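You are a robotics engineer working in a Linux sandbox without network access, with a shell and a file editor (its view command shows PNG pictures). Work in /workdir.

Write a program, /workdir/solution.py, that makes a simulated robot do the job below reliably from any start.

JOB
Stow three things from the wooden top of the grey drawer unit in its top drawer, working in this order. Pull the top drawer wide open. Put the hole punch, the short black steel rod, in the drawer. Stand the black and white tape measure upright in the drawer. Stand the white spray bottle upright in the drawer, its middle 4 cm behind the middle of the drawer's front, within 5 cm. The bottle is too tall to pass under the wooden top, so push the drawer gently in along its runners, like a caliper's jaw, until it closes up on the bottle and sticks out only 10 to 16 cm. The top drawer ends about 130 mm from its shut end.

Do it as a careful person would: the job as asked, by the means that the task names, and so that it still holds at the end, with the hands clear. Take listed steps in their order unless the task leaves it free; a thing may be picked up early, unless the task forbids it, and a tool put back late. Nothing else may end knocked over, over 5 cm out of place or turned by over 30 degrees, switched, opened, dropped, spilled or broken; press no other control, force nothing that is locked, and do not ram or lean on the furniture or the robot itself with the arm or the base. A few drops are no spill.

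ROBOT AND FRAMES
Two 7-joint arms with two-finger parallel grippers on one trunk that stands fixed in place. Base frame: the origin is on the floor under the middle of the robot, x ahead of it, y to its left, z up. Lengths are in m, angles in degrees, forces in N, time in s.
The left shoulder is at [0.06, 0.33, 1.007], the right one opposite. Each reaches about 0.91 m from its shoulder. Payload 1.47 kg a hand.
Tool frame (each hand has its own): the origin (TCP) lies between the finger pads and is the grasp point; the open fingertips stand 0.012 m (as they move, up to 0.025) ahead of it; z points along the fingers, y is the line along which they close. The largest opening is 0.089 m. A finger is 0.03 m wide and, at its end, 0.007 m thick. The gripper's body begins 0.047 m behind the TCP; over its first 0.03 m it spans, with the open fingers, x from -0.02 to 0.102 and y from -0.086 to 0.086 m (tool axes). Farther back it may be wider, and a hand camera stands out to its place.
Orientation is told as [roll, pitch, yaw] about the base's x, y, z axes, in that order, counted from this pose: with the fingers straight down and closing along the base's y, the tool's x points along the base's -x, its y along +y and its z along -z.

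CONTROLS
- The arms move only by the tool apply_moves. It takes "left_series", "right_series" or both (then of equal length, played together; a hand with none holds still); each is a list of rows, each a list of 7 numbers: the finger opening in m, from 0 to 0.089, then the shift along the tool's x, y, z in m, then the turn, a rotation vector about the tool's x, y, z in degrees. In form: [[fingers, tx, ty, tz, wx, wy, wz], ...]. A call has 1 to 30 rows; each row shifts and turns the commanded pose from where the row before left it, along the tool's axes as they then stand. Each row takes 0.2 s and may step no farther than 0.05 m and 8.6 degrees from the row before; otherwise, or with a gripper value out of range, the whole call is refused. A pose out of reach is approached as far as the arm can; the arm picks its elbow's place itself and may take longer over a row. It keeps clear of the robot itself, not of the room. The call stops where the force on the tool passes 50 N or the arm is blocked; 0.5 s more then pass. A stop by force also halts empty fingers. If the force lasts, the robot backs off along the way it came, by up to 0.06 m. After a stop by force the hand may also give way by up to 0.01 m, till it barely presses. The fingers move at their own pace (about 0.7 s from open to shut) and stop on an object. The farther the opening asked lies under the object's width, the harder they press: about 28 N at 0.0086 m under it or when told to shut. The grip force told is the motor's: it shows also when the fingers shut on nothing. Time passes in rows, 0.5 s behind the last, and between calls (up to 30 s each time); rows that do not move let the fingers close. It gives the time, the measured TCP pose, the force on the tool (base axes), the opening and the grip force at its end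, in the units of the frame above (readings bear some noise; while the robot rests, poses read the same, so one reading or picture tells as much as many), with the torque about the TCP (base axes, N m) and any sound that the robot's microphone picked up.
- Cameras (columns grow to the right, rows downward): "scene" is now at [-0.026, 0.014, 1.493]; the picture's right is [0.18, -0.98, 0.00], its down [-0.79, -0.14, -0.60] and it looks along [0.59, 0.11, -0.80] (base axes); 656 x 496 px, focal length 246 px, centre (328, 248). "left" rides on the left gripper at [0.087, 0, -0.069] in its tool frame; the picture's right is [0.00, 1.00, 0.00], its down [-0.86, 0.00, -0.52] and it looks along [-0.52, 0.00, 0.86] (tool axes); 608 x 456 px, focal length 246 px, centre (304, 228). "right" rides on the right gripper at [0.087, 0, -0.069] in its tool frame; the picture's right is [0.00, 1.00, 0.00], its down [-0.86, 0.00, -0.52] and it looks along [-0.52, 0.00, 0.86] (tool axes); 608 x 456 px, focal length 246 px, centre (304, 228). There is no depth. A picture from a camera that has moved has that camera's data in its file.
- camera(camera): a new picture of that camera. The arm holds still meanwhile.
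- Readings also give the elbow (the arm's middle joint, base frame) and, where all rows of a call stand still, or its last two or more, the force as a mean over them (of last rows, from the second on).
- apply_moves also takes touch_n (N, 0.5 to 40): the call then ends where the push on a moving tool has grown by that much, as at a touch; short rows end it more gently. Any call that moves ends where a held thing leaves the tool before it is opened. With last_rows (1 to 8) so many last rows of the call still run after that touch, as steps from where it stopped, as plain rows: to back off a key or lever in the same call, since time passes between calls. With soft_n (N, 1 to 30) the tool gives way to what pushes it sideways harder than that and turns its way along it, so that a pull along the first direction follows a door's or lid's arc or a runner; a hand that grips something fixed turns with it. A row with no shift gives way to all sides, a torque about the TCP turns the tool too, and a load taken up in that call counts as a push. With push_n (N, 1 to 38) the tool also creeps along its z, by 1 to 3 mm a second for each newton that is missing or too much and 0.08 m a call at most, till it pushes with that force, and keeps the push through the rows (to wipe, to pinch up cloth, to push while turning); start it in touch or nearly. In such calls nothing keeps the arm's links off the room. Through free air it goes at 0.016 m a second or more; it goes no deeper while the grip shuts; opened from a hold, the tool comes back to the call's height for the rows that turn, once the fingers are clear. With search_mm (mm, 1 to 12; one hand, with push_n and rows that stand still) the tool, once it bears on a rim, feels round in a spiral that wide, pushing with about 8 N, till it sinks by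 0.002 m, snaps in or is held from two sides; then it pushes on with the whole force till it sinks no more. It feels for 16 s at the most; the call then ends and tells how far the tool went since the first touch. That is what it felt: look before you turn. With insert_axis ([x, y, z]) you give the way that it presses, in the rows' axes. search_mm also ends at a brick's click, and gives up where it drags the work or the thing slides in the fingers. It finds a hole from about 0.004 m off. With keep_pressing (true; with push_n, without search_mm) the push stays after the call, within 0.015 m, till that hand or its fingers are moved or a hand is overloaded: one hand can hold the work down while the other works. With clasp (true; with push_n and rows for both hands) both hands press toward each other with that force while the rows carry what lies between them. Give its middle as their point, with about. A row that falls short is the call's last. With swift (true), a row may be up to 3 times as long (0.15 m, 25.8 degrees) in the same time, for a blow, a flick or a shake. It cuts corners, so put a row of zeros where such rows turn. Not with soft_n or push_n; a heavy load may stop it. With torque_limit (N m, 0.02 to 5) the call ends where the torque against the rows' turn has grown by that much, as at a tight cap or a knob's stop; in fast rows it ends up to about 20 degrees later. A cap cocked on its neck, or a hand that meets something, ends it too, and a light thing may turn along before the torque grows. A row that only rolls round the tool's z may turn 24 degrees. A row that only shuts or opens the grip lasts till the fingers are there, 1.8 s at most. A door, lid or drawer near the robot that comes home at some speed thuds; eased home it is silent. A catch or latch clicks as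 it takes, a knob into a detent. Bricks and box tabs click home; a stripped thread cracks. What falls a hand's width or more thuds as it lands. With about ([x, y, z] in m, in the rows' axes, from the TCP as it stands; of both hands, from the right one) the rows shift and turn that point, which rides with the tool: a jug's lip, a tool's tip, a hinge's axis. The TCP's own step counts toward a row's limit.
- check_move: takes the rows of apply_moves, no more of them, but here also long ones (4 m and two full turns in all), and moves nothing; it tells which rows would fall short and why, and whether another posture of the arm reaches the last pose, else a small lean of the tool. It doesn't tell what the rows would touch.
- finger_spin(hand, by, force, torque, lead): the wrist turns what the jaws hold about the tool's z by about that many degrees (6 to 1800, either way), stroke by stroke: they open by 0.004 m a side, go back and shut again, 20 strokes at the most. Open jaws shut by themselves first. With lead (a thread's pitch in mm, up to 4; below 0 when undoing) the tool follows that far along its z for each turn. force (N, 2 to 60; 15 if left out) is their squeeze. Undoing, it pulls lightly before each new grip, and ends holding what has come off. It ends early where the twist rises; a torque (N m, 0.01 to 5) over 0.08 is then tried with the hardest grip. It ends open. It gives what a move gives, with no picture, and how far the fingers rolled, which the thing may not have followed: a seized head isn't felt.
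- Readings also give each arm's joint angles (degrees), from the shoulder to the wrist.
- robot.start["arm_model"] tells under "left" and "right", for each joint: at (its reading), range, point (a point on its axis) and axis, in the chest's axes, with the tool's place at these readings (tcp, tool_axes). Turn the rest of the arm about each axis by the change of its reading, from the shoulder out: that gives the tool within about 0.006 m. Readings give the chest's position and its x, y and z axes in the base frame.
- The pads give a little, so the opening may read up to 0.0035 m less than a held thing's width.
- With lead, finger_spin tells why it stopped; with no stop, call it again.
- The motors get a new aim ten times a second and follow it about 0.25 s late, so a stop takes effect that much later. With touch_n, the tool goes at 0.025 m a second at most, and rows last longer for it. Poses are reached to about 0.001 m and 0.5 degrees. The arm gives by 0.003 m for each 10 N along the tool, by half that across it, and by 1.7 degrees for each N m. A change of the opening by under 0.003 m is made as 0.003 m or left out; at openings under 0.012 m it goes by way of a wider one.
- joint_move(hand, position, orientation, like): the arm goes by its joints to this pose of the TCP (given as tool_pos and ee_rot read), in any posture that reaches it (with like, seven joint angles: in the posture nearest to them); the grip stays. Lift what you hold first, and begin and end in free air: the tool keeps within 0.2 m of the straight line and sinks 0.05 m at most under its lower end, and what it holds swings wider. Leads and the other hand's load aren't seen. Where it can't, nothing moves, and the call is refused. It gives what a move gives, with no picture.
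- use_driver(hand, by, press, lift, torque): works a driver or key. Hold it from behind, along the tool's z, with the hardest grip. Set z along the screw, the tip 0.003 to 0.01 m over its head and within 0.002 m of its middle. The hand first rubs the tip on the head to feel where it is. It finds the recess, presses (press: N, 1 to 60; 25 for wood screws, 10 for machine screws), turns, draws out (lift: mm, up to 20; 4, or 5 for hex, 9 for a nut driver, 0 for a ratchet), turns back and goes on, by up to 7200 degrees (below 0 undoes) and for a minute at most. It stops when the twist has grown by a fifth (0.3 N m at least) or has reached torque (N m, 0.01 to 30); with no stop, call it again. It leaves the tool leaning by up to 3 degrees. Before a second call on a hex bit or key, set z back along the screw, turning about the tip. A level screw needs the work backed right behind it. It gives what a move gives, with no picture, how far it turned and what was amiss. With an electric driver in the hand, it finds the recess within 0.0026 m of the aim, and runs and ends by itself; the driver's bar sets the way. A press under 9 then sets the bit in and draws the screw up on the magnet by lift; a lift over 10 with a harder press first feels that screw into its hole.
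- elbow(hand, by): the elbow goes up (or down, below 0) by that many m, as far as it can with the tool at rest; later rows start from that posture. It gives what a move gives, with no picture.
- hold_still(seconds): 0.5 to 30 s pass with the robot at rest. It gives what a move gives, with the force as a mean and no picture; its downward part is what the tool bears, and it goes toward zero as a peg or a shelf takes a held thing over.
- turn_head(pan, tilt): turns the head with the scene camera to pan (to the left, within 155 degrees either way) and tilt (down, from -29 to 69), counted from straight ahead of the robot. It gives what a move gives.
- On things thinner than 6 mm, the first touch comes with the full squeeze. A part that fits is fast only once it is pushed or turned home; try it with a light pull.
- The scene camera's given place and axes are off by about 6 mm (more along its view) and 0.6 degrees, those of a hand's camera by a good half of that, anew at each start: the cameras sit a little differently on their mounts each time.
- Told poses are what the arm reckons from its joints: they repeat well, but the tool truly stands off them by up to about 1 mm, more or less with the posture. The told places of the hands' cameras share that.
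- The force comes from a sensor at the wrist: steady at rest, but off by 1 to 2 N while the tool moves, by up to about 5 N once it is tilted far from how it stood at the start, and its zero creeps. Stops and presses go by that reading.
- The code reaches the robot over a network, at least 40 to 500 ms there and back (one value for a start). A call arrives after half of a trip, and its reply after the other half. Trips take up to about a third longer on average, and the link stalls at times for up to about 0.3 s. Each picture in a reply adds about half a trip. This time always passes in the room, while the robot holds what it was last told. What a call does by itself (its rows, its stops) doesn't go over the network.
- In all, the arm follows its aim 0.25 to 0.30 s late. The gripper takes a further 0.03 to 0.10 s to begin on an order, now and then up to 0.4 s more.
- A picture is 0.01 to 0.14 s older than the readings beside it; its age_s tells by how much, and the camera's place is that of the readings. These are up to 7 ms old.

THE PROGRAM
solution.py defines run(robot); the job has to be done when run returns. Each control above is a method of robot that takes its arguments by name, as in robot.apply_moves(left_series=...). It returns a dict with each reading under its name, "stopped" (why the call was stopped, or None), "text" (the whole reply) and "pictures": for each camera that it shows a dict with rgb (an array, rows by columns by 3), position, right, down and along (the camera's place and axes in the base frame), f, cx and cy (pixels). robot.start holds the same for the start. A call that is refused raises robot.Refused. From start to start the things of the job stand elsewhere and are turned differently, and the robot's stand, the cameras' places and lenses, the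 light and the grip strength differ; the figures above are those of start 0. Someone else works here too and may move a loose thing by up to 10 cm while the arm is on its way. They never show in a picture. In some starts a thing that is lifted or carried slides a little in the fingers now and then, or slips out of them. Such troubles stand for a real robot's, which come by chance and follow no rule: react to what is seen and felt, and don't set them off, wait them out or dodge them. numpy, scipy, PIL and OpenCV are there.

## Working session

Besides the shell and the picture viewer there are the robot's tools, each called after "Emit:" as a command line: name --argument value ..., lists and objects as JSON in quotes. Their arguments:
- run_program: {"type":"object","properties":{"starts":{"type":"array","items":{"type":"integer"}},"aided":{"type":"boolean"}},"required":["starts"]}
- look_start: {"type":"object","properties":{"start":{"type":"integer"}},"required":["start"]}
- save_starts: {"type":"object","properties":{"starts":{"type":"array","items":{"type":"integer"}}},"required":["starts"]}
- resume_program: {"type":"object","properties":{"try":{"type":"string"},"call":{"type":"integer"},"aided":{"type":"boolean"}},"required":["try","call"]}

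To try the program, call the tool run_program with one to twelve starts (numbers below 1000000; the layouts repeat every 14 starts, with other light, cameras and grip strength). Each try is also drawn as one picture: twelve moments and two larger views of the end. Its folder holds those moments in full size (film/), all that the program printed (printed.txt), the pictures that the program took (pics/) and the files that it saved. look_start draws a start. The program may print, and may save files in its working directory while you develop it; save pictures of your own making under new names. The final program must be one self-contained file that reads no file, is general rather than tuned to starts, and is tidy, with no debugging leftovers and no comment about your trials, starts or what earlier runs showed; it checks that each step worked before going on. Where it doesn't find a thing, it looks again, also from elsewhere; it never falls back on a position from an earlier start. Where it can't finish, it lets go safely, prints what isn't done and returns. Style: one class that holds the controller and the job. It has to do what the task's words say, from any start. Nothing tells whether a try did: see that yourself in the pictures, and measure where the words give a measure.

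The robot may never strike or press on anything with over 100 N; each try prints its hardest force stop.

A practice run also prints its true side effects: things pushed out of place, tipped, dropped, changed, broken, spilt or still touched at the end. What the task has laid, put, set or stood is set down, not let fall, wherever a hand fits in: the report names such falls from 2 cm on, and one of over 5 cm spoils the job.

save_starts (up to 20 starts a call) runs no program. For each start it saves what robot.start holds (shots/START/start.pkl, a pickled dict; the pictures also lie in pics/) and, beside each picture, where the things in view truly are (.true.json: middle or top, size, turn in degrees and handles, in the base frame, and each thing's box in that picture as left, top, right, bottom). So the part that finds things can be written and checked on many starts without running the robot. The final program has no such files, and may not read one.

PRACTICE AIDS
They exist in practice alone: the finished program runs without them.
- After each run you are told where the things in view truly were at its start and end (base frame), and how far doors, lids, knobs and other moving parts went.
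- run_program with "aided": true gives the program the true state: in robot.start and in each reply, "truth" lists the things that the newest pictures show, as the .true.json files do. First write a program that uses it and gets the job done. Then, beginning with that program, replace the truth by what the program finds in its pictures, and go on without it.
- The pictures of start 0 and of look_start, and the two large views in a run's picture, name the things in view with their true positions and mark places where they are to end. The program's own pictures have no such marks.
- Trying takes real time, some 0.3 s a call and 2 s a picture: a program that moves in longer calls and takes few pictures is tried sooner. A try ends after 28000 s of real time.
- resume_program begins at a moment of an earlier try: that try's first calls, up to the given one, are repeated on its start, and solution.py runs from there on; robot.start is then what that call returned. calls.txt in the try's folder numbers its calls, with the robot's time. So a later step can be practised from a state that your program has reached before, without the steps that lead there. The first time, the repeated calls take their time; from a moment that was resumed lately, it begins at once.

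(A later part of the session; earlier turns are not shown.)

Emit:
run_program --starts '[1,2,3,4,5,6,7]' --aided true

```text
start 1: the program ran to its end; ended at 226 s after 140 calls; force stops 0; side effects: none; picture: runs/009_start1/film.png
truly, at the start (base frame, m): top drawer middle [0.725, -0.05, 0.779], slid to 0.0 (shut 0.0, open 0.475); hole punch middle [0.598, -0.053, 0.901], turned 180.0 degrees; tape measure middle [0.806, -0.082, 0.928], turned -74.0 degrees; spray bottle middle [0.656, 0.121, 1.03], turned -46.0 degrees; spray bottle trigger middle [0.631, 0.147, 1.12], turned to -0.0 degrees (shut 0.0, open 20.0)
truly, at the end (base frame, m): top drawer middle [0.596, -0.05, 0.779], slid to 0.129 (shut 0.0, open 0.475); spray bottle middle [0.456, -0.018, 0.895], turned -112.0 degrees
truly, parts that move: top drawer slides from 0 (shut) to 475 (open) mm: 0 at the start, 0 to 343.8 on the way, 129 at the end; spray bottle trigger turns from 0 (shut) to 20 (open) degrees: -0 at the start, -0 to -0 on the way, -0 at the end; second drawer slides from 0 (shut) to 475 (open) mm: 0 at the start, 0 to 0 on the way, 0 at the end; third drawer slides from 0 (shut) to 475 (open) mm: 0 at the start, 0 to 0 on the way, 0 at the end
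 asked; the commanded pose now lies on the row's line, as far along as th
  176.0 l n2  [-0.2444, 0.0104, 0.1206] F [-1.5, -1.2, -0.7] w 0.0417 q [44, -30, 11, 146, 34, 43, -55] tw 137 st 0.0 
  178.4 l n9  [-0.2443, 0.0514, 0.2296] F [-2.1, -1.2, -0.9] w 0.0417 q [41, -39, 6, 134, 27, 64, -50] tw 138 st 0.0 
  185.2 l n30  [-0.1923, 0.4058, 0.2998] F [-1.0, -1.3, 0.1] w 0.0879 q [-36, -45, 1, 119, 26, 105, 92] tw 279 st 0.0 
  186.2 l n2  [-0.1891, 0.4302, 0.305] F [-0.5, -1.2, 0.3] w 0.0879 q [-41, -47, 0, 121, 28, 102, 100] tw 285 st 0.0 
  JM left 187.9 [-2.6, -52.4, -16.6, 123.9, 11.1, 92.2, 122.3] None
SURVEY unit [0.4888, -0.05, 0.8949] open 0.3449 [('top d', [0.381, -0.05, 0.779], None, None, 0.3438), ('hole ', [0.405, -0.18, 0.766], 177.0, 88, None), ('tape ', [0.405, 0.08, 0.794], -60.0, 1, None), ('spray', [0.245, -0.047, 0.895], -90.0, 0, None), ('spray', [0.244, -0.01, 0.986], None, None, -0.0)]
  195.1 l n30  [-0.2931, -0.105, 0.1907] F [0.0, 0.1, 0.2] w 0.0661 q [57, 7, 17, 89, -1, 85, 0] tw 178 st 0.0 
  197.7 l n10  [-0.3001, -0.1398, 0.0431] F [0.2, -0.1, 0.4] w 0.0661 q [62, 14, 15, 104, -4, 62, -10] tw 166 st 0.0 
  198.7 l n2  [-0.2992, -0.1402, 0.0081] F [0.0, -0.1, 0.5] w 0.0661 q [61, 16, 15, 107, -5, 56, -10] tw 166 st 0.0 
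  201.3 l n10 {'touch_n': 4} [-0.3002, -0.1406, -0.0375] F [0.2, -0.1, 0.4] w 0.0661 q [62, 20, 15, 110, -7, 49, -9] tw 166 st 0.0 
  203.5 l n2  [-0.3003, -0.1405, -0.0374] F [0.4, -0.4, 0.5] w 0.03 q [62, 20, 15, 110, -7, 49, -9] tw 166 st 0.0 
  210.1 l n30  [-0.1242, -0.1411, -0.0373] F [-4.8, 2.1, 1.9] w 0.03 q [50, 32, 11, 91, -7, 57, -26] tw 149 st 0.0 
  210.9 l n1  [-0.1184, -0.1409, -0.0374] F [-4.8, 1.6, 0.9] w 0.03 q [50, 33, 11, 90, -7, 57, -26] tw 149 st 0.0 
  214.9 l n17 {'touch_n': 6} [-0.0851, -0.141, -0.0373] F [-5.1, 0.3, -0.6] w 0.03 q [48, 36, 10, 84, -7, 60, -29] tw 146 st 0.0 
  216.8 l n2  [-0.0851, -0.141, -0.0373] F [0.2, -0.2, 0.4] w 0.0549 q [48, 36, 10, 84, -7, 59, -29] tw 146 st 0.0 
  218.0 l n3  [-0.0814, -0.1401, 0.0439] F [0.1, -0.3, 0.2] w 0.0549 q [48, 32, 11, 77, -6, 70, -30] tw 146 st 0.0 
  224.8 l n30  [-0.1832, 0.3949, 0.2874] F [-1.1, -1.6, 0.2] w 0.0879 q [1, -49, -15, 124, 13, 93, 113] tw 280 st 0.0 
  225.8 l n2  [-0.1902, 0.431, 0.3037] F [-0.7, -1.2, 0.0] w 0.0879 q [-3, -52, -16, 123, 11, 92, 121] tw 285 st 0.0 
SURVEY unit [0.4888, -0.05, 0.8949] open 0.1301 [('top d', [0.596, -0.05, 0.779], None, None, 0.129), ('spray', [0.456, -0.018, 0.895], -112.0, 0, None)]

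start 2: the program ran to its end; ended at 182 s after 137 calls; force stops 0; side effects: none; picture: runs/009_start2/film.png
truly, at the start (base frame, m): top drawer middle [0.775, 0.0, 0.779], slid to 0.0 (shut 0.0, open 0.475); hole punch middle [0.648, -0.003, 0.901], turned 180.0 degrees; tape measure middle [0.792, -0.072, 0.928], turned 158.0 degrees; spray bottle middle [0.716, 0.136, 1.03], turned -93.0 degrees; spray bottle trigger middle [0.718, 0.173, 1.12], turned to -0.0 degrees (shut 0.0, open 20.0)
truly, at the end (base frame, m): top drawer middle [0.381, 0.0, 0.779], slid to 0.3938 (shut 0.0, open 0.475); hole punch middle [0.345, 0.0, 0.766], turned 177.0 degrees; top drawer inside top [0.447, 0.0, 0.76], turned -90.0 degrees; tape measure middle [0.405, 0.13, 0.794], turned -150.0 degrees; spray bottle middle [0.244, -0.01, 0.895], turned 79.0 degrees; spray bottle trigger middle [0.237, -0.046, 0.986], turned to -0.0 degrees (shut 0.0, open 20.0)
truly, parts that move: top drawer slides from 0 (shut) to 475 (open) mm: 0 at the start, 0 to 393.8 on the way, 393.8 at the end; spray bottle trigger turns from 0 (shut) to 20 (open) degrees: -0 at the start, -0 to -0 on the way, -0 at the end; second drawer slides from 0 (shut) to 475 (open) mm: 0 at the start, 0 to 0 on the way, 0 at the end; third drawer slides from 0 (shut) to 475 (open) mm: 0 at the start, 0 to 0 on the way, 0 at the end
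 by 0.004 m and 4.0 degrees; another posture of the arm reaches the 
   CHECK 8 left hand would fall short: row 3, 4, 5, 6, 7, 8 (row 3: joint 6, 7 at its end (1 is at the shoulder); short by 0.039 m and 40.0 degrees; another posture of the arm reach
   CHECK 8 left hand would fall short: row 2, 3, 4 (row 2: joint 5, 6 at its end (1 is at the shoulder); short by 0.022 m and 12.0 degrees; another posture of the arm reaches the la
   CHECK 8 left hand would fall short: row 5, 6, 7, 8 (row 5: joint 5, 6 at its end (1 is at the shoulder); short by 0.005 m and 3.0 degrees; another posture of the arm reaches the 
   CHECK 8 left hand would fall short: row 4, 5, 6, 7, 8 (row 4: joint 5, 6 at its end (1 is at the shoulder); short by 0.029 m and 18.0 degrees; another posture of the arm reaches 
TROUBLE the left hand has no clear way
LOAD unit [0.5386, 0.0, 0.8952] open 0.3943 [('top d', [0.381, 0.0, 0.779], None, None, 0.3938), ('hole ', [0.345, 0.0, 0.766], 177.0, 88, None), ('tape ', [0.405, 0.13, 0.794], -150.0, 1, None), ('spray', [0.244, -0.01, 0.895], 79.0, 0, None), ('spray', [0.237, -0.046, 0.986], None, None, -0.0)]
  180.4 l n2  [-0.248, 0.0762, 0.0979] F [-0.1, -0.6, -0.4] w 0.068 q [-50, 67, 69, 123, -150, -58, 55] tw 42 st 0.4 
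  181.6 l n3  [-0.2185, 0.1285, 0.1379] F [-0.2, -0.8, -0.3] w 0.068 q [-55, 62, 72, 117, -150, -69, 61] tw 46 st 0.0 
   CHECK 8 left hand would fall short: row 6, 7, 8 (row 6: joint 1, 3, 5 at its end (1 is at the shoulder); short by 0.008 m and 18.0 degrees; another posture of the arm reaches the
   CHECK 8 left hand would fall short: row 6, 7, 8 (row 6: joint 6, 7 at its end (1 is at the shoulder); short by 0.009 m and 34.0 degrees; another posture of the arm reaches the la
   CHECK 8 left hand would fall short: row 3, 4, 5, 6, 7, 8 (row 3: joint 6, 7 at its end (1 is at the shoulder); short by 0.064 m and 54.0 degrees; another posture of the arm reach
   CHECK 8 left hand would fall short: row 2, 3 (row 2: joint 5, 6 at its end (1 is at the shoulder); short by 0.026 m and 27.0 degrees; another posture of the arm reaches the last 
   CHECK 8 left hand would fall short: row 5, 6, 7, 8 (row 5: joint 5, 6 at its end (1 is at the shoulder); short by 0.003 m and 1.0 degrees; another posture of the arm reaches the 
   CHECK 8 left hand would fall short: row 6 (row 6: joint 5 at its end (1 is at the shoulder); short by 0.046 m and 13.0 degrees; another posture of the arm reaches the last pose)
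FAILED the left hand has no clear way

start 3: the program ran to its end; ended at 243 s after 143 calls; force stops 0; side effects: none; picture: runs/009_start3/film.png
truly, at the start (base frame, m): top drawer middle [0.725, -0.05, 0.779], slid to 0.0 (shut 0.0, open 0.475); hole punch middle [0.598, -0.053, 0.901], turned 180.0 degrees; tape measure middle [0.819, -0.09, 0.928], turned 170.0 degrees; spray bottle middle [0.638, 0.154, 1.03], turned -84.0 degrees; spray bottle trigger middle [0.634, 0.191, 1.12], turned to -0.0 degrees (shut 0.0, open 20.0)
truly, at the end (base frame, m): top drawer middle [0.594, -0.05, 0.779], slid to 0.1314 (shut 0.0, open 0.475); spray bottle middle [0.454, -0.012, 0.895], turned -111.0 degrees; spray bottle trigger middle [0.467, 0.023, 0.986], turned to -0.0 degrees (shut 0.0, open 20.0)
truly, parts that move: top drawer slides from 0 (shut) to 475 (open) mm: 0 at the start, 0 to 344.2 on the way, 131.4 at the end; spray bottle trigger turns from 0 (shut) to 20 (open) degrees: -0 at the start, -0 to -0 on the way, -0 at the end; second drawer slides from 0 (shut) to 475 (open) mm: 0 at the start, 0 to 0 on the way, 0 at the end; third drawer slides from 0 (shut) to 475 (open) mm: 0 at the start, 0 to 0 on the way, 0 at the end
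0.0645, 0.253] F [0.9, 0.4, -0.3] w 0.0416 q [28, -46, 9, 137, 42, 67, -62] tw 131 st 0.0 
  199.7 l n30  [-0.1918, 0.407, 0.3021] F [0.6, 0.0, 0.1] w 0.0881 q [-55, -45, 9, 117, 32, 111, 83] tw 279 st 0.0 
  200.8 l n2  [-0.1877, 0.4303, 0.3061] F [0.5, 0.2, 0.1] w 0.0881 q [-60, -47, 7, 119, 35, 109, 90] tw 285 st 0.0 
  JM left 202.8 [-1.8, -51.6, -16.9, 123.0, 10.8, 92.7, 122.6] None
SURVEY unit [0.4886, -0.05, 0.895] open 0.3452 [('top d', [0.381, -0.05, 0.779], None, None, 0.3442), ('hole ', [0.404, -0.179, 0.766], 177.0, 88, None), ('tape ', [0.424, 0.084, 0.794], -165.0, 1, None), ('spray', [0.243, -0.046, 0.895], -89.0, 0, None), ('spray', [0.243, -0.009, 0.986], None, None, -0.0)]
   CHECK 10 left hand would fall short: row 8, 9 (row 8: the arm would meet the other arm; short by 0.023 m and 18.0 degrees; another posture of the arm reaches the last pose)
  210.8 l n30  [-0.2939, -0.1041, 0.1879] F [0.4, -0.1, 0.3] w 0.066 q [58, 6, 17, 89, -1, 85, 0] tw 178 st 0.0 
  213.5 l n10  [-0.3005, -0.1391, 0.0399] F [0.2, 0.1, 0.2] w 0.066 q [61, 14, 16, 104, -4, 61, -10] tw 166 st 0.0 
  214.4 l n1  [-0.2998, -0.1401, 0.0081] F [0.5, -0.1, 0.2] w 0.066 q [61, 16, 15, 107, -5, 56, -10] tw 166 st 0.0 
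  217.1 l n10 {'touch_n': 4} [-0.2995, -0.1401, -0.037] F [0.4, 0.1, 0.2] w 0.066 q [61, 20, 15, 110, -7, 50, -9] tw 166 st 0.0 
  218.8 l n2  [-0.3001, -0.1398, -0.0371] F [-2.5, 0.8, 0.3] w 0.0299 q [61, 20, 15, 110, -6, 50, -9] tw 166 st 0.0 
  225.5 l n30  [-0.1222, -0.14, -0.0375] F [-4.6, 0.1, 1.1] w 0.0299 q [50, 32, 11, 90, -7, 57, -26] tw 149 st 0.0 
  226.4 l n1  [-0.1161, -0.14, -0.0374] F [-4.5, 0.8, 1.1] w 0.0299 q [51, 33, 9, 89, -5, 58, -27] tw 149 st 0.0 
  230.3 l n16 {'touch_n': 6} [-0.0873, -0.1401, -0.0375] F [-5.7, -1.0, 1.0] w 0.0299 q [49, 36, 9, 84, -5, 60, -30] tw 146 st 0.0 
  232.2 l n2  [-0.0872, -0.1401, -0.0376] F [0.1, 0.0, 0.1] w 0.0547 q [49, 36, 9, 84, -5, 60, -30] tw 146 st 0.0 
  233.6 l n3  [-0.0842, -0.1385, 0.0434] F [0.3, 0.0, -0.1] w 0.0547 q [49, 31, 9, 78, -5, 70, -30] tw 146 st 0.0 
  240.6 l n30  [-0.1842, 0.3938, 0.2898] F [0.8, 0.2, 0.1] w 0.0881 q [4, -50, -15, 124, 11, 93, 115] tw 281 st 0.0 
  241.7 l n2  [-0.1911, 0.4287, 0.3067] F [0.7, -0.1, 0.1] w 0.0881 q [-2, -52, -16, 123, 10, 92, 122] tw 285 st 0.0 
SURVEY unit [0.4886, -0.05, 0.895] open 0.1323 [('top d', [0.594, -0.05, 0.779], None, None, 0.1314), ('spray', [0.454, -0.012, 0.895], -111.0, 0, None), ('spray', [0.467, 0.023, 0.986], None, None, -0.0)]

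start 4: the program ran to its end; ended at 272 s after 168 calls; force stops 0; side effects: none; picture: runs/009_start4/film.png
truly, at the start (base frame, m): top drawer middle [0.775, 0.0, 0.779], slid to 0.0 (shut 0.0, open 0.475); hole punch middle [0.648, -0.003, 0.901], turned 180.0 degrees; tape measure middle [0.838, 0.003, 0.928], turned -134.0 degrees; spray bottle middle [0.66, 0.21, 1.03], turned 38.0 degrees; spray bottle trigger middle [0.631, 0.187, 1.12], turned to -0.0 degrees (shut 0.0, open 20.0)
truly, at the end (base frame, m): top drawer middle [0.646, 0.0, 0.779], slid to 0.1289 (shut 0.0, open 0.475); hole punch middle [0.61, 0.002, 0.766], turned 177.0 degrees; tape measure middle [0.611, 0.131, 0.794], turned -90.0 degrees; spray bottle middle [0.504, -0.011, 0.895], turned 106.0 degrees
truly, parts that move: top drawer slides from 0 (shut) to 475 (open) mm: 0 at the start, 0 to 394.2 on the way, 128.9 at the end; spray bottle trigger turns from 0 (shut) to 20 (open) degrees: -0 at the start, -0 to -0 on the way, -0 at the end; second drawer slides from 0 (shut) to 475 (open) mm: 0 at the start, 0 to 0 on the way, 0 at the end; third drawer slides from 0 (shut) to 475 (open) mm: 0 at the start, 0 to 0 on the way, 0 at the end
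asked; the commanded pose now lies on the row's line, as far along as th
  220.6 l n2  [-0.294, -0.0112, 0.1286] F [0.1, 0.3, 0.0] w 0.0416 q [99, 6, -32, 100, -8, 101, -23] tw 157 st 0.0 
  223.1 l n9  [-0.2947, -0.051, 0.2375] F [-0.4, 0.4, 0.1] w 0.0416 q [93, 19, -30, 67, -5, 122, -30] tw 154 st 0.2 
  229.8 l n30  [-0.2412, 0.3632, 0.3] F [0.2, 0.4, 0.6] w 0.088 q [17, -54, -24, 122, 4, 94, 122] tw 275 st 0.0 
  230.8 l n2  [-0.238, 0.3797, 0.3042] F [0.3, 0.1, 0.2] w 0.088 q [11, -55, -21, 123, 3, 91, 131] tw 285 st 0.0 
SURVEY unit [0.5388, 0.0, 0.8957] open 0.3952 [('top d', [0.381, 0.0, 0.779], None, None, 0.3942), ('hole ', [0.345, 0.002, 0.766], 177.0, 88, None), ('tape ', [0.345, 0.131, 0.794], -90.0, 1, None), ('spray', [0.245, -0.002, 0.895], 90.0, 0, None), ('spray', [0.245, -0.039, 0.986], None, None, -0.0)]
  238.1 r n30  [-0.3439, 0.1077, 0.1913] F [0.2, 0.4, -0.3] w 0.0657 q [61, -2, 11, 99, 1, 84, -4] tw 183 st 0.0 
  240.7 r n10  [-0.3508, 0.1403, 0.0438] F [-0.2, 0.3, -0.4] w 0.0657 q [61, 5, 13, 115, -1, 59, -14] tw 195 st 0.0 
  241.7 r n2  [-0.3499, 0.1399, 0.0078] F [0.5, 0.0, -0.1] w 0.0657 q [61, 7, 13, 119, -2, 53, -13] tw 195 st 0.0 
  244.2 r n9 {'touch_n': 4} [-0.3501, 0.1399, -0.0376] F [-0.2, 0.2, -0.4] w 0.0657 q [61, 11, 13, 121, -4, 46, -12] tw 195 st 0.0 
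  246.9 r n2  [-0.3503, 0.1398, -0.0376] F [-0.2, 0.0, -0.3] w 0.03 q [61, 11, 13, 121, -4, 46, -12] tw 195 st 0.0 
  253.5 r n30  [-0.1764, 0.14, -0.0376] F [-4.9, -1.4, -0.1] w 0.03 q [52, 23, 5, 104, -2, 52, -31] tw 213 st 0.0 
  256.2 r n10  [-0.1175, 0.14, -0.0375] F [-5.2, -2.3, -0.1] w 0.03 q [48, 30, 4, 94, -2, 56, -36] tw 218 st 0.0 
  260.2 r n17 {'touch_n': 6} [-0.0849, 0.1399, -0.0374] F [-5.3, -2.2, 0.0] w 0.03 q [46, 34, 3, 87, -2, 58, -38] tw 220 st 0.0 
  262.6 r n2  [-0.085, 0.14, -0.0382] F [0.4, -0.1, -0.6] w 0.0549 q [47, 33, 3, 88, -2, 58, -38] tw 220 st 0.0 
  263.8 r n3  [-0.0821, 0.1398, 0.0428] F [-0.1, 0.0, -0.2] w 0.0549 q [46, 29, 4, 81, -2, 69, -38] tw 220 st 0.0 
  270.6 r n30  [-0.2298, -0.347, 0.2886] F [-0.5, 0.4, -0.4] w 0.088 q [5, -49, -16, 124, 10, 93, 115] tw 80 st 0.0 
  271.6 r n2  [-0.2389, -0.3793, 0.305] F [-0.3, 0.2, -0.2] w 0.088 q [-1, -52, -16, 123, 10, 92, 123] tw 75 st 0.0 
SURVEY unit [0.5388, 0.0, 0.8957] open 0.1299 [('top d', [0.646, 0.0, 0.779], None, None, 0.1289), ('hole ', [0.61, 0.002, 0.766], 177.0, 88, None), ('tape ', [0.611, 0.131, 0.794], -90.0, 1, None), ('spray', [0.504, -0.011, 0.895], 106.0, 0, None)]

start 5: the program ran to its end; ended at 261 s after 140 calls; force stops 0; side effects: none; picture: runs/009_start5/film.png
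truly, at the start (base frame, m): top drawer middle [0.725, -0.05, 0.779], slid to 0.0 (shut 0.0, open 0.475); hole punch middle [0.598, -0.053, 0.901], turned 180.0 degrees; tape measure middle [0.739, -0.13, 0.928], turned 1.0 degrees; spray bottle middle [0.634, 0.178, 1.03], turned 66.0 degrees; spray bottle trigger middle [0.619, 0.144, 1.12], turned to -0.0 degrees (shut 0.0, open 20.0)
truly, at the end (base frame, m): top drawer middle [0.596, -0.05, 0.779], slid to 0.129 (shut 0.0, open 0.475); tape measure middle [0.56, 0.079, 0.794], turned 45.0 degrees; spray bottle middle [0.455, -0.015, 0.895], turned -105.0 degrees; spray bottle trigger middle [0.464, 0.02, 0.986], turned to -0.0 degrees (shut 0.0, open 20.0)
truly, parts that move: top drawer slides from 0 (shut) to 475 (open) mm: 0 at the start, 0 to 344.2 on the way, 129 at the end; spray bottle trigger turns from 0 (shut) to 20 (open) degrees: -0 at the start, -0 to -0 on the way, -0 at the end; second drawer slides from 0 (shut) to 475 (open) mm: 0 at the start, 0 to 0 on the way, 0 at the end; third drawer slides from 0 (shut) to 475 (open) mm: 0 at the start, 0 to 0 on the way, 0 at the end
ose now lies on the row's line, as far along as t
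  207.0 r n2  [-0.244, 0.0168, 0.119] F [0.9, -0.7, -1.0] w 0.0416 q [54, 14, 17, 97, -18, 117, -17] tw 205 st 0.0 
  209.5 r n9  [-0.2442, 0.0781, 0.2094] F [0.7, -0.2, -0.8] w 0.0416 q [61, 28, 18, 62, -23, 138, -19] tw 211 st 1.0 
  216.7 r n30  [-0.2028, -0.305, 0.2991] F [1.1, 0.4, -0.4] w 0.0877 q [-12, -49, -12, 123, 19, 99, 104] tw 86 st 0.0 
  218.8 r n6  [-0.1891, -0.33, 0.306] F [0.6, 0.6, -0.2] w 0.0877 q [-18, -48, -10, 122, 18, 95, 112] tw 75 st 0.0 
SURVEY unit [0.4887, -0.05, 0.8951] open 0.3449 [('top d', [0.381, -0.05, 0.779], None, None, 0.3442), ('hole ', [0.406, -0.179, 0.766], 177.0, 88, None), ('tape ', [0.345, 0.079, 0.794], 45.0, 1, None), ('spray', [0.243, -0.047, 0.895], -90.0, 0, None), ('spray', [0.243, -0.011, 0.986], None, None, -0.0)]
  227.2 l n30  [-0.2935, -0.105, 0.1911] F [0.0, -0.1, 0.5] w 0.0661 q [58, 6, 17, 89, -1, 86, 0] tw 178 st 0.0 
  229.9 l n10  [-0.3002, -0.1402, 0.0438] F [-0.4, 0.2, 0.5] w 0.0661 q [62, 14, 15, 104, -4, 62, -11] tw 166 st 0.0 
  231.1 l n2  [-0.3001, -0.14, 0.0078] F [-0.2, 0.0, 0.7] w 0.0661 q [62, 16, 15, 107, -5, 56, -10] tw 166 st 0.0 
  233.7 l n9 {'touch_n': 4} [-0.2998, -0.14, -0.0374] F [-0.1, -0.1, 0.7] w 0.0661 q [62, 20, 15, 110, -6, 50, -9] tw 166 st 0.0 
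  235.5 l n2  [-0.3002, -0.1395, -0.0376] F [0.2, -0.3, 0.6] w 0.0301 q [62, 19, 15, 111, -6, 49, -9] tw 166 st 0.0 
  242.3 l n30  [-0.1232, -0.1401, -0.0374] F [-4.9, 2.6, 1.4] w 0.0301 q [50, 32, 11, 91, -6, 57, -26] tw 149 st 0.0 
  243.3 l n1  [-0.117, -0.14, -0.0374] F [-4.5, 2.8, 1.2] w 0.0301 q [50, 32, 11, 90, -6, 57, -26] tw 149 st 0.0 
  247.5 l n17 {'touch_n': 6} [-0.0852, -0.1404, -0.0376] F [-5.5, 3.6, 1.6] w 0.0301 q [48, 36, 10, 84, -7, 59, -29] tw 146 st 0.0 
  250.0 l n2  [-0.0851, -0.1404, -0.0376] F [-0.1, 0.0, 0.5] w 0.0547 q [48, 36, 10, 84, -7, 59, -29] tw 146 st 0.0 
  251.4 l n3  [-0.0818, -0.1401, 0.0442] F [0.3, -0.2, 0.3] w 0.0547 q [48, 32, 11, 78, -6, 69, -30] tw 146 st 0.0 
  258.5 l n30  [-0.181, 0.3943, 0.2898] F [0.4, 0.1, 0.4] w 0.088 q [2, -49, -15, 124, 12, 93, 114] tw 281 st 0.0 
  259.7 l n2  [-0.188, 0.4292, 0.3061] F [0.4, 0.0, 0.6] w 0.088 q [-3, -51, -16, 123, 11, 92, 122] tw 286 st 0.0 
SURVEY unit [0.4887, -0.05, 0.8951] open 0.1302 [('top d', [0.596, -0.05, 0.779], None, None, 0.129), ('tape ', [0.56, 0.079, 0.794], 45.0, 1, None), ('spray', [0.455, -0.015, 0.895], -105.0, 0, None), ('spray', [0.464, 0.02, 0.986], None, None, -0.0)]

start 6: the program ran to its end; ended at 225 s after 137 calls; force stops 0; side effects: none; picture: runs/009_start6/film.png
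truly, at the start (base frame, m): top drawer middle [0.775, -0.05, 0.779], slid to 0.0 (shut 0.0, open 0.475); hole punch middle [0.648, -0.053, 0.901], turned 180.0 degrees; tape measure middle [0.77, -0.068, 0.928], turned 19.0 degrees; spray bottle middle [0.677, 0.182, 1.03], turned 158.0 degrees
truly, at the end (base frame, m): top drawer middle [0.645, -0.05, 0.779], slid to 0.1296 (shut 0.0, open 0.475); hole punch middle [0.612, -0.18, 0.766], turned 162.0 degrees; spray bottle middle [0.509, -0.057, 0.895], turned 90.0 degrees; spray bottle trigger middle [0.509, -0.093, 0.986], turned to -0.0 degrees (shut 0.0, open 20.0)
truly, parts that move: top drawer slides from 0 (shut) to 475 (open) mm: 0 at the start, 0 to 395.3 on the way, 129.6 at the end; second drawer slides from 0 (shut) to 475 (open) mm: 0 at the start, 0 to 0 on the way, 0 at the end; third drawer slides from 0 (shut) to 475 (open) mm: 0 at the start, 0 to 0 on the way, 0 at the end; spray bottle trigger turns from 0 (shut) to 20 (open) degrees: -0 at the start, -0 to -0 on the way, -0 at the end
 142, 43, 48, -60] tw 139 st 0.0 
  174.9 l n9  [-0.2956, 0.0379, 0.2325] F [0.5, -0.4, -0.1] w 0.0416 q [26, -38, 18, 131, 35, 68, -55] tw 140 st 0.0 
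  181.8 l n30  [-0.2429, 0.4063, 0.3] F [0.1, -0.1, 0.1] w 0.0876 q [-50, -45, 7, 118, 30, 110, 85] tw 278 st 0.0 
  182.9 l n2  [-0.24, 0.4305, 0.3049] F [0.3, -0.3, -0.4] w 0.0876 q [-56, -47, 5, 120, 33, 107, 92] tw 285 st 0.0 
  JM left 184.8 [-2.4, -52.1, -16.8, 123.5, 10.9, 92.9, 122.4] None
SURVEY unit [0.5386, -0.05, 0.8948] open 0.3957 [('top d', [0.38, -0.05, 0.779], None, None, 0.3953), ('hole ', [0.347, -0.18, 0.766], 162.0, 88, None), ('tape ', [0.403, 0.082, 0.794], 30.0, 1, None), ('spray', [0.244, -0.056, 0.895], 90.0, 0, None), ('spray', [0.244, -0.093, 0.986], None, None, -0.0)]
  192.3 r n30  [-0.352, 0.1403, 0.061] F [0.0, -0.2, -0.2] w 0.0656 q [30, -5, 41, 122, 4, 62, -6] tw 183 st 0.0 
  193.4 r n2  [-0.3513, 0.1401, 0.0432] F [0.2, -0.3, -0.3] w 0.0656 q [31, -5, 40, 126, 3, 57, -19] tw 197 st 0.0 
  194.4 r n2  [-0.3513, 0.14, 0.0075] F [0.2, -0.5, 0.0] w 0.0656 q [31, -1, 41, 129, 1, 51, -18] tw 197 st 0.0 
  196.9 r n9 {'touch_n': 4} [-0.3502, 0.1402, -0.0359] F [0.2, -0.4, 0.0] w 0.0656 q [32, 4, 41, 132, -3, 44, -14] tw 197 st 0.0 
  198.9 r n2  [-0.3507, 0.1401, -0.0361] F [-2.2, 0.4, 0.0] w 0.03 q [32, 4, 41, 132, -4, 44, -13] tw 197 st 0.0 
  205.6 r n30  [-0.176, 0.1403, -0.0364] F [-5.5, 0.7, 0.9] w 0.03 q [24, 19, 31, 114, -13, 50, -26] tw 216 st 0.0 
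  208.3 r n10  [-0.1171, 0.1401, -0.0365] F [-4.6, 1.1, 0.7] w 0.03 q [23, 25, 28, 104, -15, 53, -30] tw 221 st 0.0 
  212.3 r n17 {'touch_n': 6} [-0.0853, 0.1402, -0.0366] F [-5.8, 0.2, 1.4] w 0.03 q [23, 29, 27, 99, -16, 55, -32] tw 223 st 0.0 
  214.0 r n2  [-0.0852, 0.1402, -0.0366] F [0.1, -0.4, -0.2] w 0.0548 q [23, 29, 27, 99, -16, 55, -32] tw 223 st 0.0 
  215.3 r n3  [-0.0819, 0.1379, 0.0434] F [0.2, -0.5, -0.3] w 0.0548 q [22, 24, 29, 93, -12, 65, -35] tw 223 st 0.0 
  222.2 r n30  [-0.2302, -0.2991, 0.2901] F [0.1, -0.2, 0.1] w 0.088 q [-21, -45, -4, 122, 22, 98, 100] tw 80 st 0.0 
  223.3 r n2  [-0.24, -0.3284, 0.3066] F [0.4, 0.1, -0.1] w 0.088 q [-27, -48, -6, 122, 22, 98, 108] tw 74 st 0.0 
  JM right 224.7 [-3.2, -52.0, -15.9, 123.3, 11.3, 92.9, 122.2] None
SURVEY unit [0.5386, -0.05, 0.8948] open 0.1303 [('top d', [0.645, -0.05, 0.779], None, None, 0.1296), ('hole ', [0.612, -0.18, 0.766], 162.0, 88, None), ('spray', [0.509, -0.057, 0.895], 90.0, 0, None), ('spray', [0.509, -0.093, 0.986], None, None, -0.0)]

start 7: the program ran to its end; ended at 333 s after 193 calls; force stops 0; side effects: none; picture: runs/009_start7/film.png
truly, at the start (base frame, m): top drawer middle [0.775, -0.05, 0.779], slid to 0.0 (shut 0.0, open 0.475); hole punch middle [0.648, -0.053, 0.901], turned 180.0 degrees; tape measure middle [0.728, 0.033, 0.928], turned -18.0 degrees; spray bottle middle [0.699, 0.209, 1.03], turned 126.0 degrees; spray bottle trigger middle [0.72, 0.179, 1.12], turned to -0.0 degrees (shut 0.0, open 20.0)
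truly, at the end (base frame, m): top drawer middle [0.645, -0.05, 0.779], slid to 0.1298 (shut 0.0, open 0.475); spray bottle middle [0.508, -0.056, 0.895], turned 90.0 degrees; spray bottle trigger middle [0.508, -0.093, 0.986], turned to -0.0 degrees (shut 0.0, open 20.0)
truly, parts that move: top drawer slides from 0 (shut) to 475 (open) mm: 0 at the start, 0 to 393.8 on the way, 129.8 at the end; spray bottle trigger turns from 0 (shut) to 20 (open) degrees: -0 at the start, -0 to -0 on the way, -0 at the end; second drawer slides from 0 (shut) to 475 (open) mm: 0 at the start, 0 to 0 on the way, 0 at the end; third drawer slides from 0 (shut) to 475 (open) mm: 0 at the start, 0 to 0 on the way, 0 at the end
, 0.4, 1.2] w 0.0416 q [68, -31, -9, 151, 31, 28, -55] tw 128 st 0.5 
  279.9 l n9  [-0.2938, 0.0483, 0.2231] F [-0.6, 0.2, 1.1] w 0.0416 q [60, -44, -8, 143, 22, 50, -47] tw 131 st 0.0 
  287.0 l n30  [-0.2423, 0.4054, 0.3] F [-0.5, 0.2, 0.7] w 0.0874 q [-27, -45, -2, 119, 22, 103, 97] tw 279 st 0.0 
  288.2 l n2  [-0.2392, 0.4287, 0.3054] F [-0.8, 0.1, 0.7] w 0.0874 q [-32, -47, -4, 122, 24, 99, 105] tw 285 st 0.0 
  JM left 289.7 [-2.4, -52.2, -16.3, 123.6, 11.0, 92.6, 122.6] None
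SURVEY unit [0.5385, -0.05, 0.8947] open 0.3945 [('top d', [0.381, -0.05, 0.779], None, None, 0.3938), ('hole ', [0.405, -0.181, 0.766], -133.0, 88, None), ('tape ', [0.406, -0.05, 0.794], -45.0, 1, None), ('spray', [0.244, -0.056, 0.895], 90.0, 0, None), ('spray', [0.244, -0.093, 0.986], None, None, -0.0)]
  298.0 r n30  [-0.3493, 0.1402, 0.0608] F [0.3, 0.2, -0.3] w 0.0663 q [33, -4, 38, 122, 3, 62, -6] tw 183 st 0.0 
  299.3 r n2  [-0.3494, 0.1406, 0.0432] F [0.2, -0.2, -0.4] w 0.0663 q [34, -4, 37, 126, 3, 57, -19] tw 197 st 0.0 
  300.5 r n2  [-0.3498, 0.1397, 0.0082] F [0.0, 0.1, -0.3] w 0.0663 q [34, -1, 38, 129, 1, 51, -18] tw 197 st 0.0 
  303.3 r n10 {'touch_n': 4} [-0.3494, 0.1396, -0.0371] F [-0.1, 0.4, -0.6] w 0.0663 q [35, 4, 37, 132, -3, 43, -14] tw 197 st 0.0 
  305.6 r n2  [-0.3493, 0.1397, -0.037] F [0.4, 0.5, -0.7] w 0.03 q [35, 3, 37, 132, -3, 43, -14] tw 197 st 0.0 
  312.4 r n30  [-0.1763, 0.1397, -0.0369] F [-5.9, -0.5, 2.0] w 0.03 q [27, 18, 28, 114, -11, 49, -28] tw 216 st 0.0 
  315.1 r n10  [-0.1168, 0.1397, -0.0372] F [-4.9, -0.1, 0.9] w 0.03 q [25, 25, 26, 105, -13, 53, -32] tw 221 st 0.0 
  319.1 r n16 {'touch_n': 6} [-0.0854, 0.1396, -0.0374] F [-5.1, -0.9, 0.8] w 0.03 q [25, 29, 25, 99, -14, 55, -34] tw 223 st 0.0 
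  320.9 r n2  [-0.0853, 0.1396, -0.0374] F [0.2, -0.3, -0.6] w 0.0548 q [25, 29, 25, 99, -14, 55, -34] tw 223 st 0.0 
  322.2 r n3  [-0.0828, 0.1386, 0.0432] F [0.1, 0.0, -0.8] w 0.0548 q [24, 23, 26, 93, -11, 65, -36] tw 223 st 0.0 
  329.3 r n30  [-0.229, -0.3006, 0.2878] F [0.2, 0.7, -1.6] w 0.0881 q [-19, -45, -6, 123, 22, 98, 100] tw 81 st 0.0 
  330.5 r n2  [-0.239, -0.3305, 0.3046] F [0.7, 0.6, -1.4] w 0.0881 q [-25, -48, -7, 122, 22, 97, 108] tw 75 st 0.0 
  JM right 331.9 [-2.6, -52.1, -16.7, 123.6, 11.0, 92.6, 122.3] None
SURVEY unit [0.5385, -0.05, 0.8947] open 0.1304 [('top d', [0.645, -0.05, 0.779], None, None, 0.1298), ('spray', [0.508, -0.056, 0.895], 90.0, 0, None), ('spray', [0.508, -0.093, 0.986], None, None, -0.0)]
```

```bash
cd /workdir/runs; for s in 1 2 3 4 5 6 7; do echo "== $s"; grep -E "^(PLAN|TROUBLE|FAILED|  TEXT)" 009_start$s/printed.txt | cut -c1-330; done; ls -la 009_start1
```

```text
== 1
PLAN hole punch True ('right', 'z', [0.0, 0.0, -1.0], 'x', [-0.0, 1.0, 0.0], [0.006, 0.0, 0.006], 0.012) cpu 0.9
PLAN tape measure True ('right', 'z', [0.48, 0.14, -0.87], 'x', [0.83, 0.24, 0.5], [0.0, 0.0, 0.03], 0.072) cpu 0.4
PLAN spray bottle True ('left', 'z', [0.35, -0.36, -0.87], 'x', [0.6, -0.62, 0.5], [-0.011, 0.0, 0.256], 0.027) cpu 0.5
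== 2
PLAN hole punch True ('right', 'z', [0.0, 0.34, -0.94], 'x', [-0.0, -0.94, -0.34], [0.006, 0.0, 0.006], 0.012) cpu 0.6
PLAN tape measure True ('right', 'z', [0.6, -0.24, -0.77], 'x', [0.71, -0.29, 0.64], [0.0, 0.0, 0.04], 0.032) cpu 0.5
PLAN spray bottle True ('left', 'z', [0.54, 0.84, -0.0], 'x', [-0.0, 0.0, 1.0], [0.007, -0.004, 0.188], 0.027) cpu 0.7
TROUBLE the left hand has no clear way
FAILED the left hand has no clear way
== 3
PLAN hole punch True ('right', 'z', [0.0, 0.0, -1.0], 'x', [-0.0, 1.0, 0.0], [0.006, 0.0, 0.006], 0.012) cpu 0.9
PLAN tape measure True ('right', 'z', [0.63, -0.11, -0.77], 'x', [0.75, -0.13, 0.64], [0.0, 0.0, 0.04], 0.032) cpu 0.5
PLAN spray bottle True ('left', 'z', [0.07, -0.64, -0.77], 'x', [0.08, -0.76, 0.64], [-0.014, 0.0, 0.256], 0.027) cpu 0.5
== 4
PLAN hole punch True ('right', 'z', [0.0, 0.34, -0.94], 'x', [-0.0, 0.94, 0.34], [0.006, 0.0, 0.006], 0.012) cpu 0.6
PLAN tape measure True ('right', 'z', [0.6, 0.62, -0.5], 'x', [0.35, 0.36, 0.87], [0.0, 0.0, 0.04], 0.032) cpu 0.4
  TEXT t: 132.1
TROUBLE the right hand did not arrive: stopped in row 12 (right hand): the held thing left the tool; the commanded pose is now the measured one
PLAN tape measure True ('right', 'z', [0.0, 0.5, -0.87], 'x', [-0.0, 0.87, 0.5], [0.0, 0.0, 0.04], 0.032) cpu 0.6
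PLAN spray bottle True ('left', 'z', [0.39, 0.31, -0.87], 'x', [-0.68, -0.53, -0.5], [-0.011, 0.0, 0.256], 0.027) cpu 0.5
== 5
PLAN hole punch True ('right', 'z', [0.0, 0.0, -1.0], 'x', [-0.0, 1.0, 0.0], [0.006, 0.0, 0.006], 0.012) cpu 0.9
PLAN tape measure True ('right', 'z', [0.34, 0.01, -0.94], 'x', [0.94, 0.02, 0.34], [0.0, 0.0, 0.04], 0.032) cpu 0.5
PLAN spray bottle True ('right', 'z', [0.31, 0.7, -0.64], 'x', [-0.26, -0.59, -0.77], [-0.017, 0.0, 0.256], 0.027) cpu 0.5
== 6
PLAN hole punch True ('left', 'z', [-0.0, -0.34, -0.94], 'x', [0.0, 0.94, -0.34], [0.006, 0.0, 0.006], 0.012) cpu 0.7
PLAN tape measure True ('right', 'z', [0.47, 0.16, -0.87], 'x', [0.82, 0.28, 0.5], [0.0, 0.0, 0.04], 0.032) cpu 0.5
PLAN spray bottle True ('left', 'z', [0.46, -0.19, -0.87], 'x', [0.8, -0.32, 0.5], [-0.002, 0.0, 0.256], 0.027) cpu 0.5
== 7
PLAN hole punch True ('right', 'z', [0.0, 0.17, -0.98], 'x', [-0.0, 0.98, 0.17], [0.006, 0.0, 0.006], 0.012) cpu 0.7
  TEXT t: 106.7
TROUBLE the right hand did not arrive: stopped in row 6 (right hand): the held thing left the tool; the commanded pose is now the measured one
PLAN hole punch True ('right', 'z', [0.0, 0.0, -1.0], 'x', [-0.78, 0.63, 0.0], [0.006, 0.0, 0.006], 0.012) cpu 1.1
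TROUBLE the jaws missed the hole punch
PLAN hole punch True ('right', 'z', [0.0, 0.0, -1.0], 'x', [-0.81, 0.59, 0.0], [0.006, 0.0, 0.006], 0.012) cpu 1.0
PLAN tape measure True ('left', 'z', [0.33, -0.11, -0.94], 'x', [0.89, -0.29, 0.34], [0.0, 0.0, 0.04], 0.032) cpu 0.5
PLAN spray bottle True ('left', 'z', [0.38, -0.52, -0.77], 'x', [0.45, -0.62, 0.64], [-0.003, 0.0, 0.256], 0.027) cpu 0.5
total 17760
drwxr-xr-x  4 agent agent     4096 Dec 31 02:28 .
drwxr-xr-x 17 agent agent     4096 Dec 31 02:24 ..
-rw-r--r--  1 agent agent     2958 Jan  1  1970 calls.txt
drwxr-xr-x  2 agent agent     4096 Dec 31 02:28 film
-rw-r--r--  1 agent agent  1399204 Jan  1  1970 film.png
-rw-r--r--  1 agent agent 16705177 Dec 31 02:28 log.pkl
drwxr-xr-x  2 agent agent     4096 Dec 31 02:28 pics
-rw-r--r--  1 agent agent    16542 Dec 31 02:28 printed.txt
-rw-r--r--  1 agent agent    32587 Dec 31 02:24 solution.py
```

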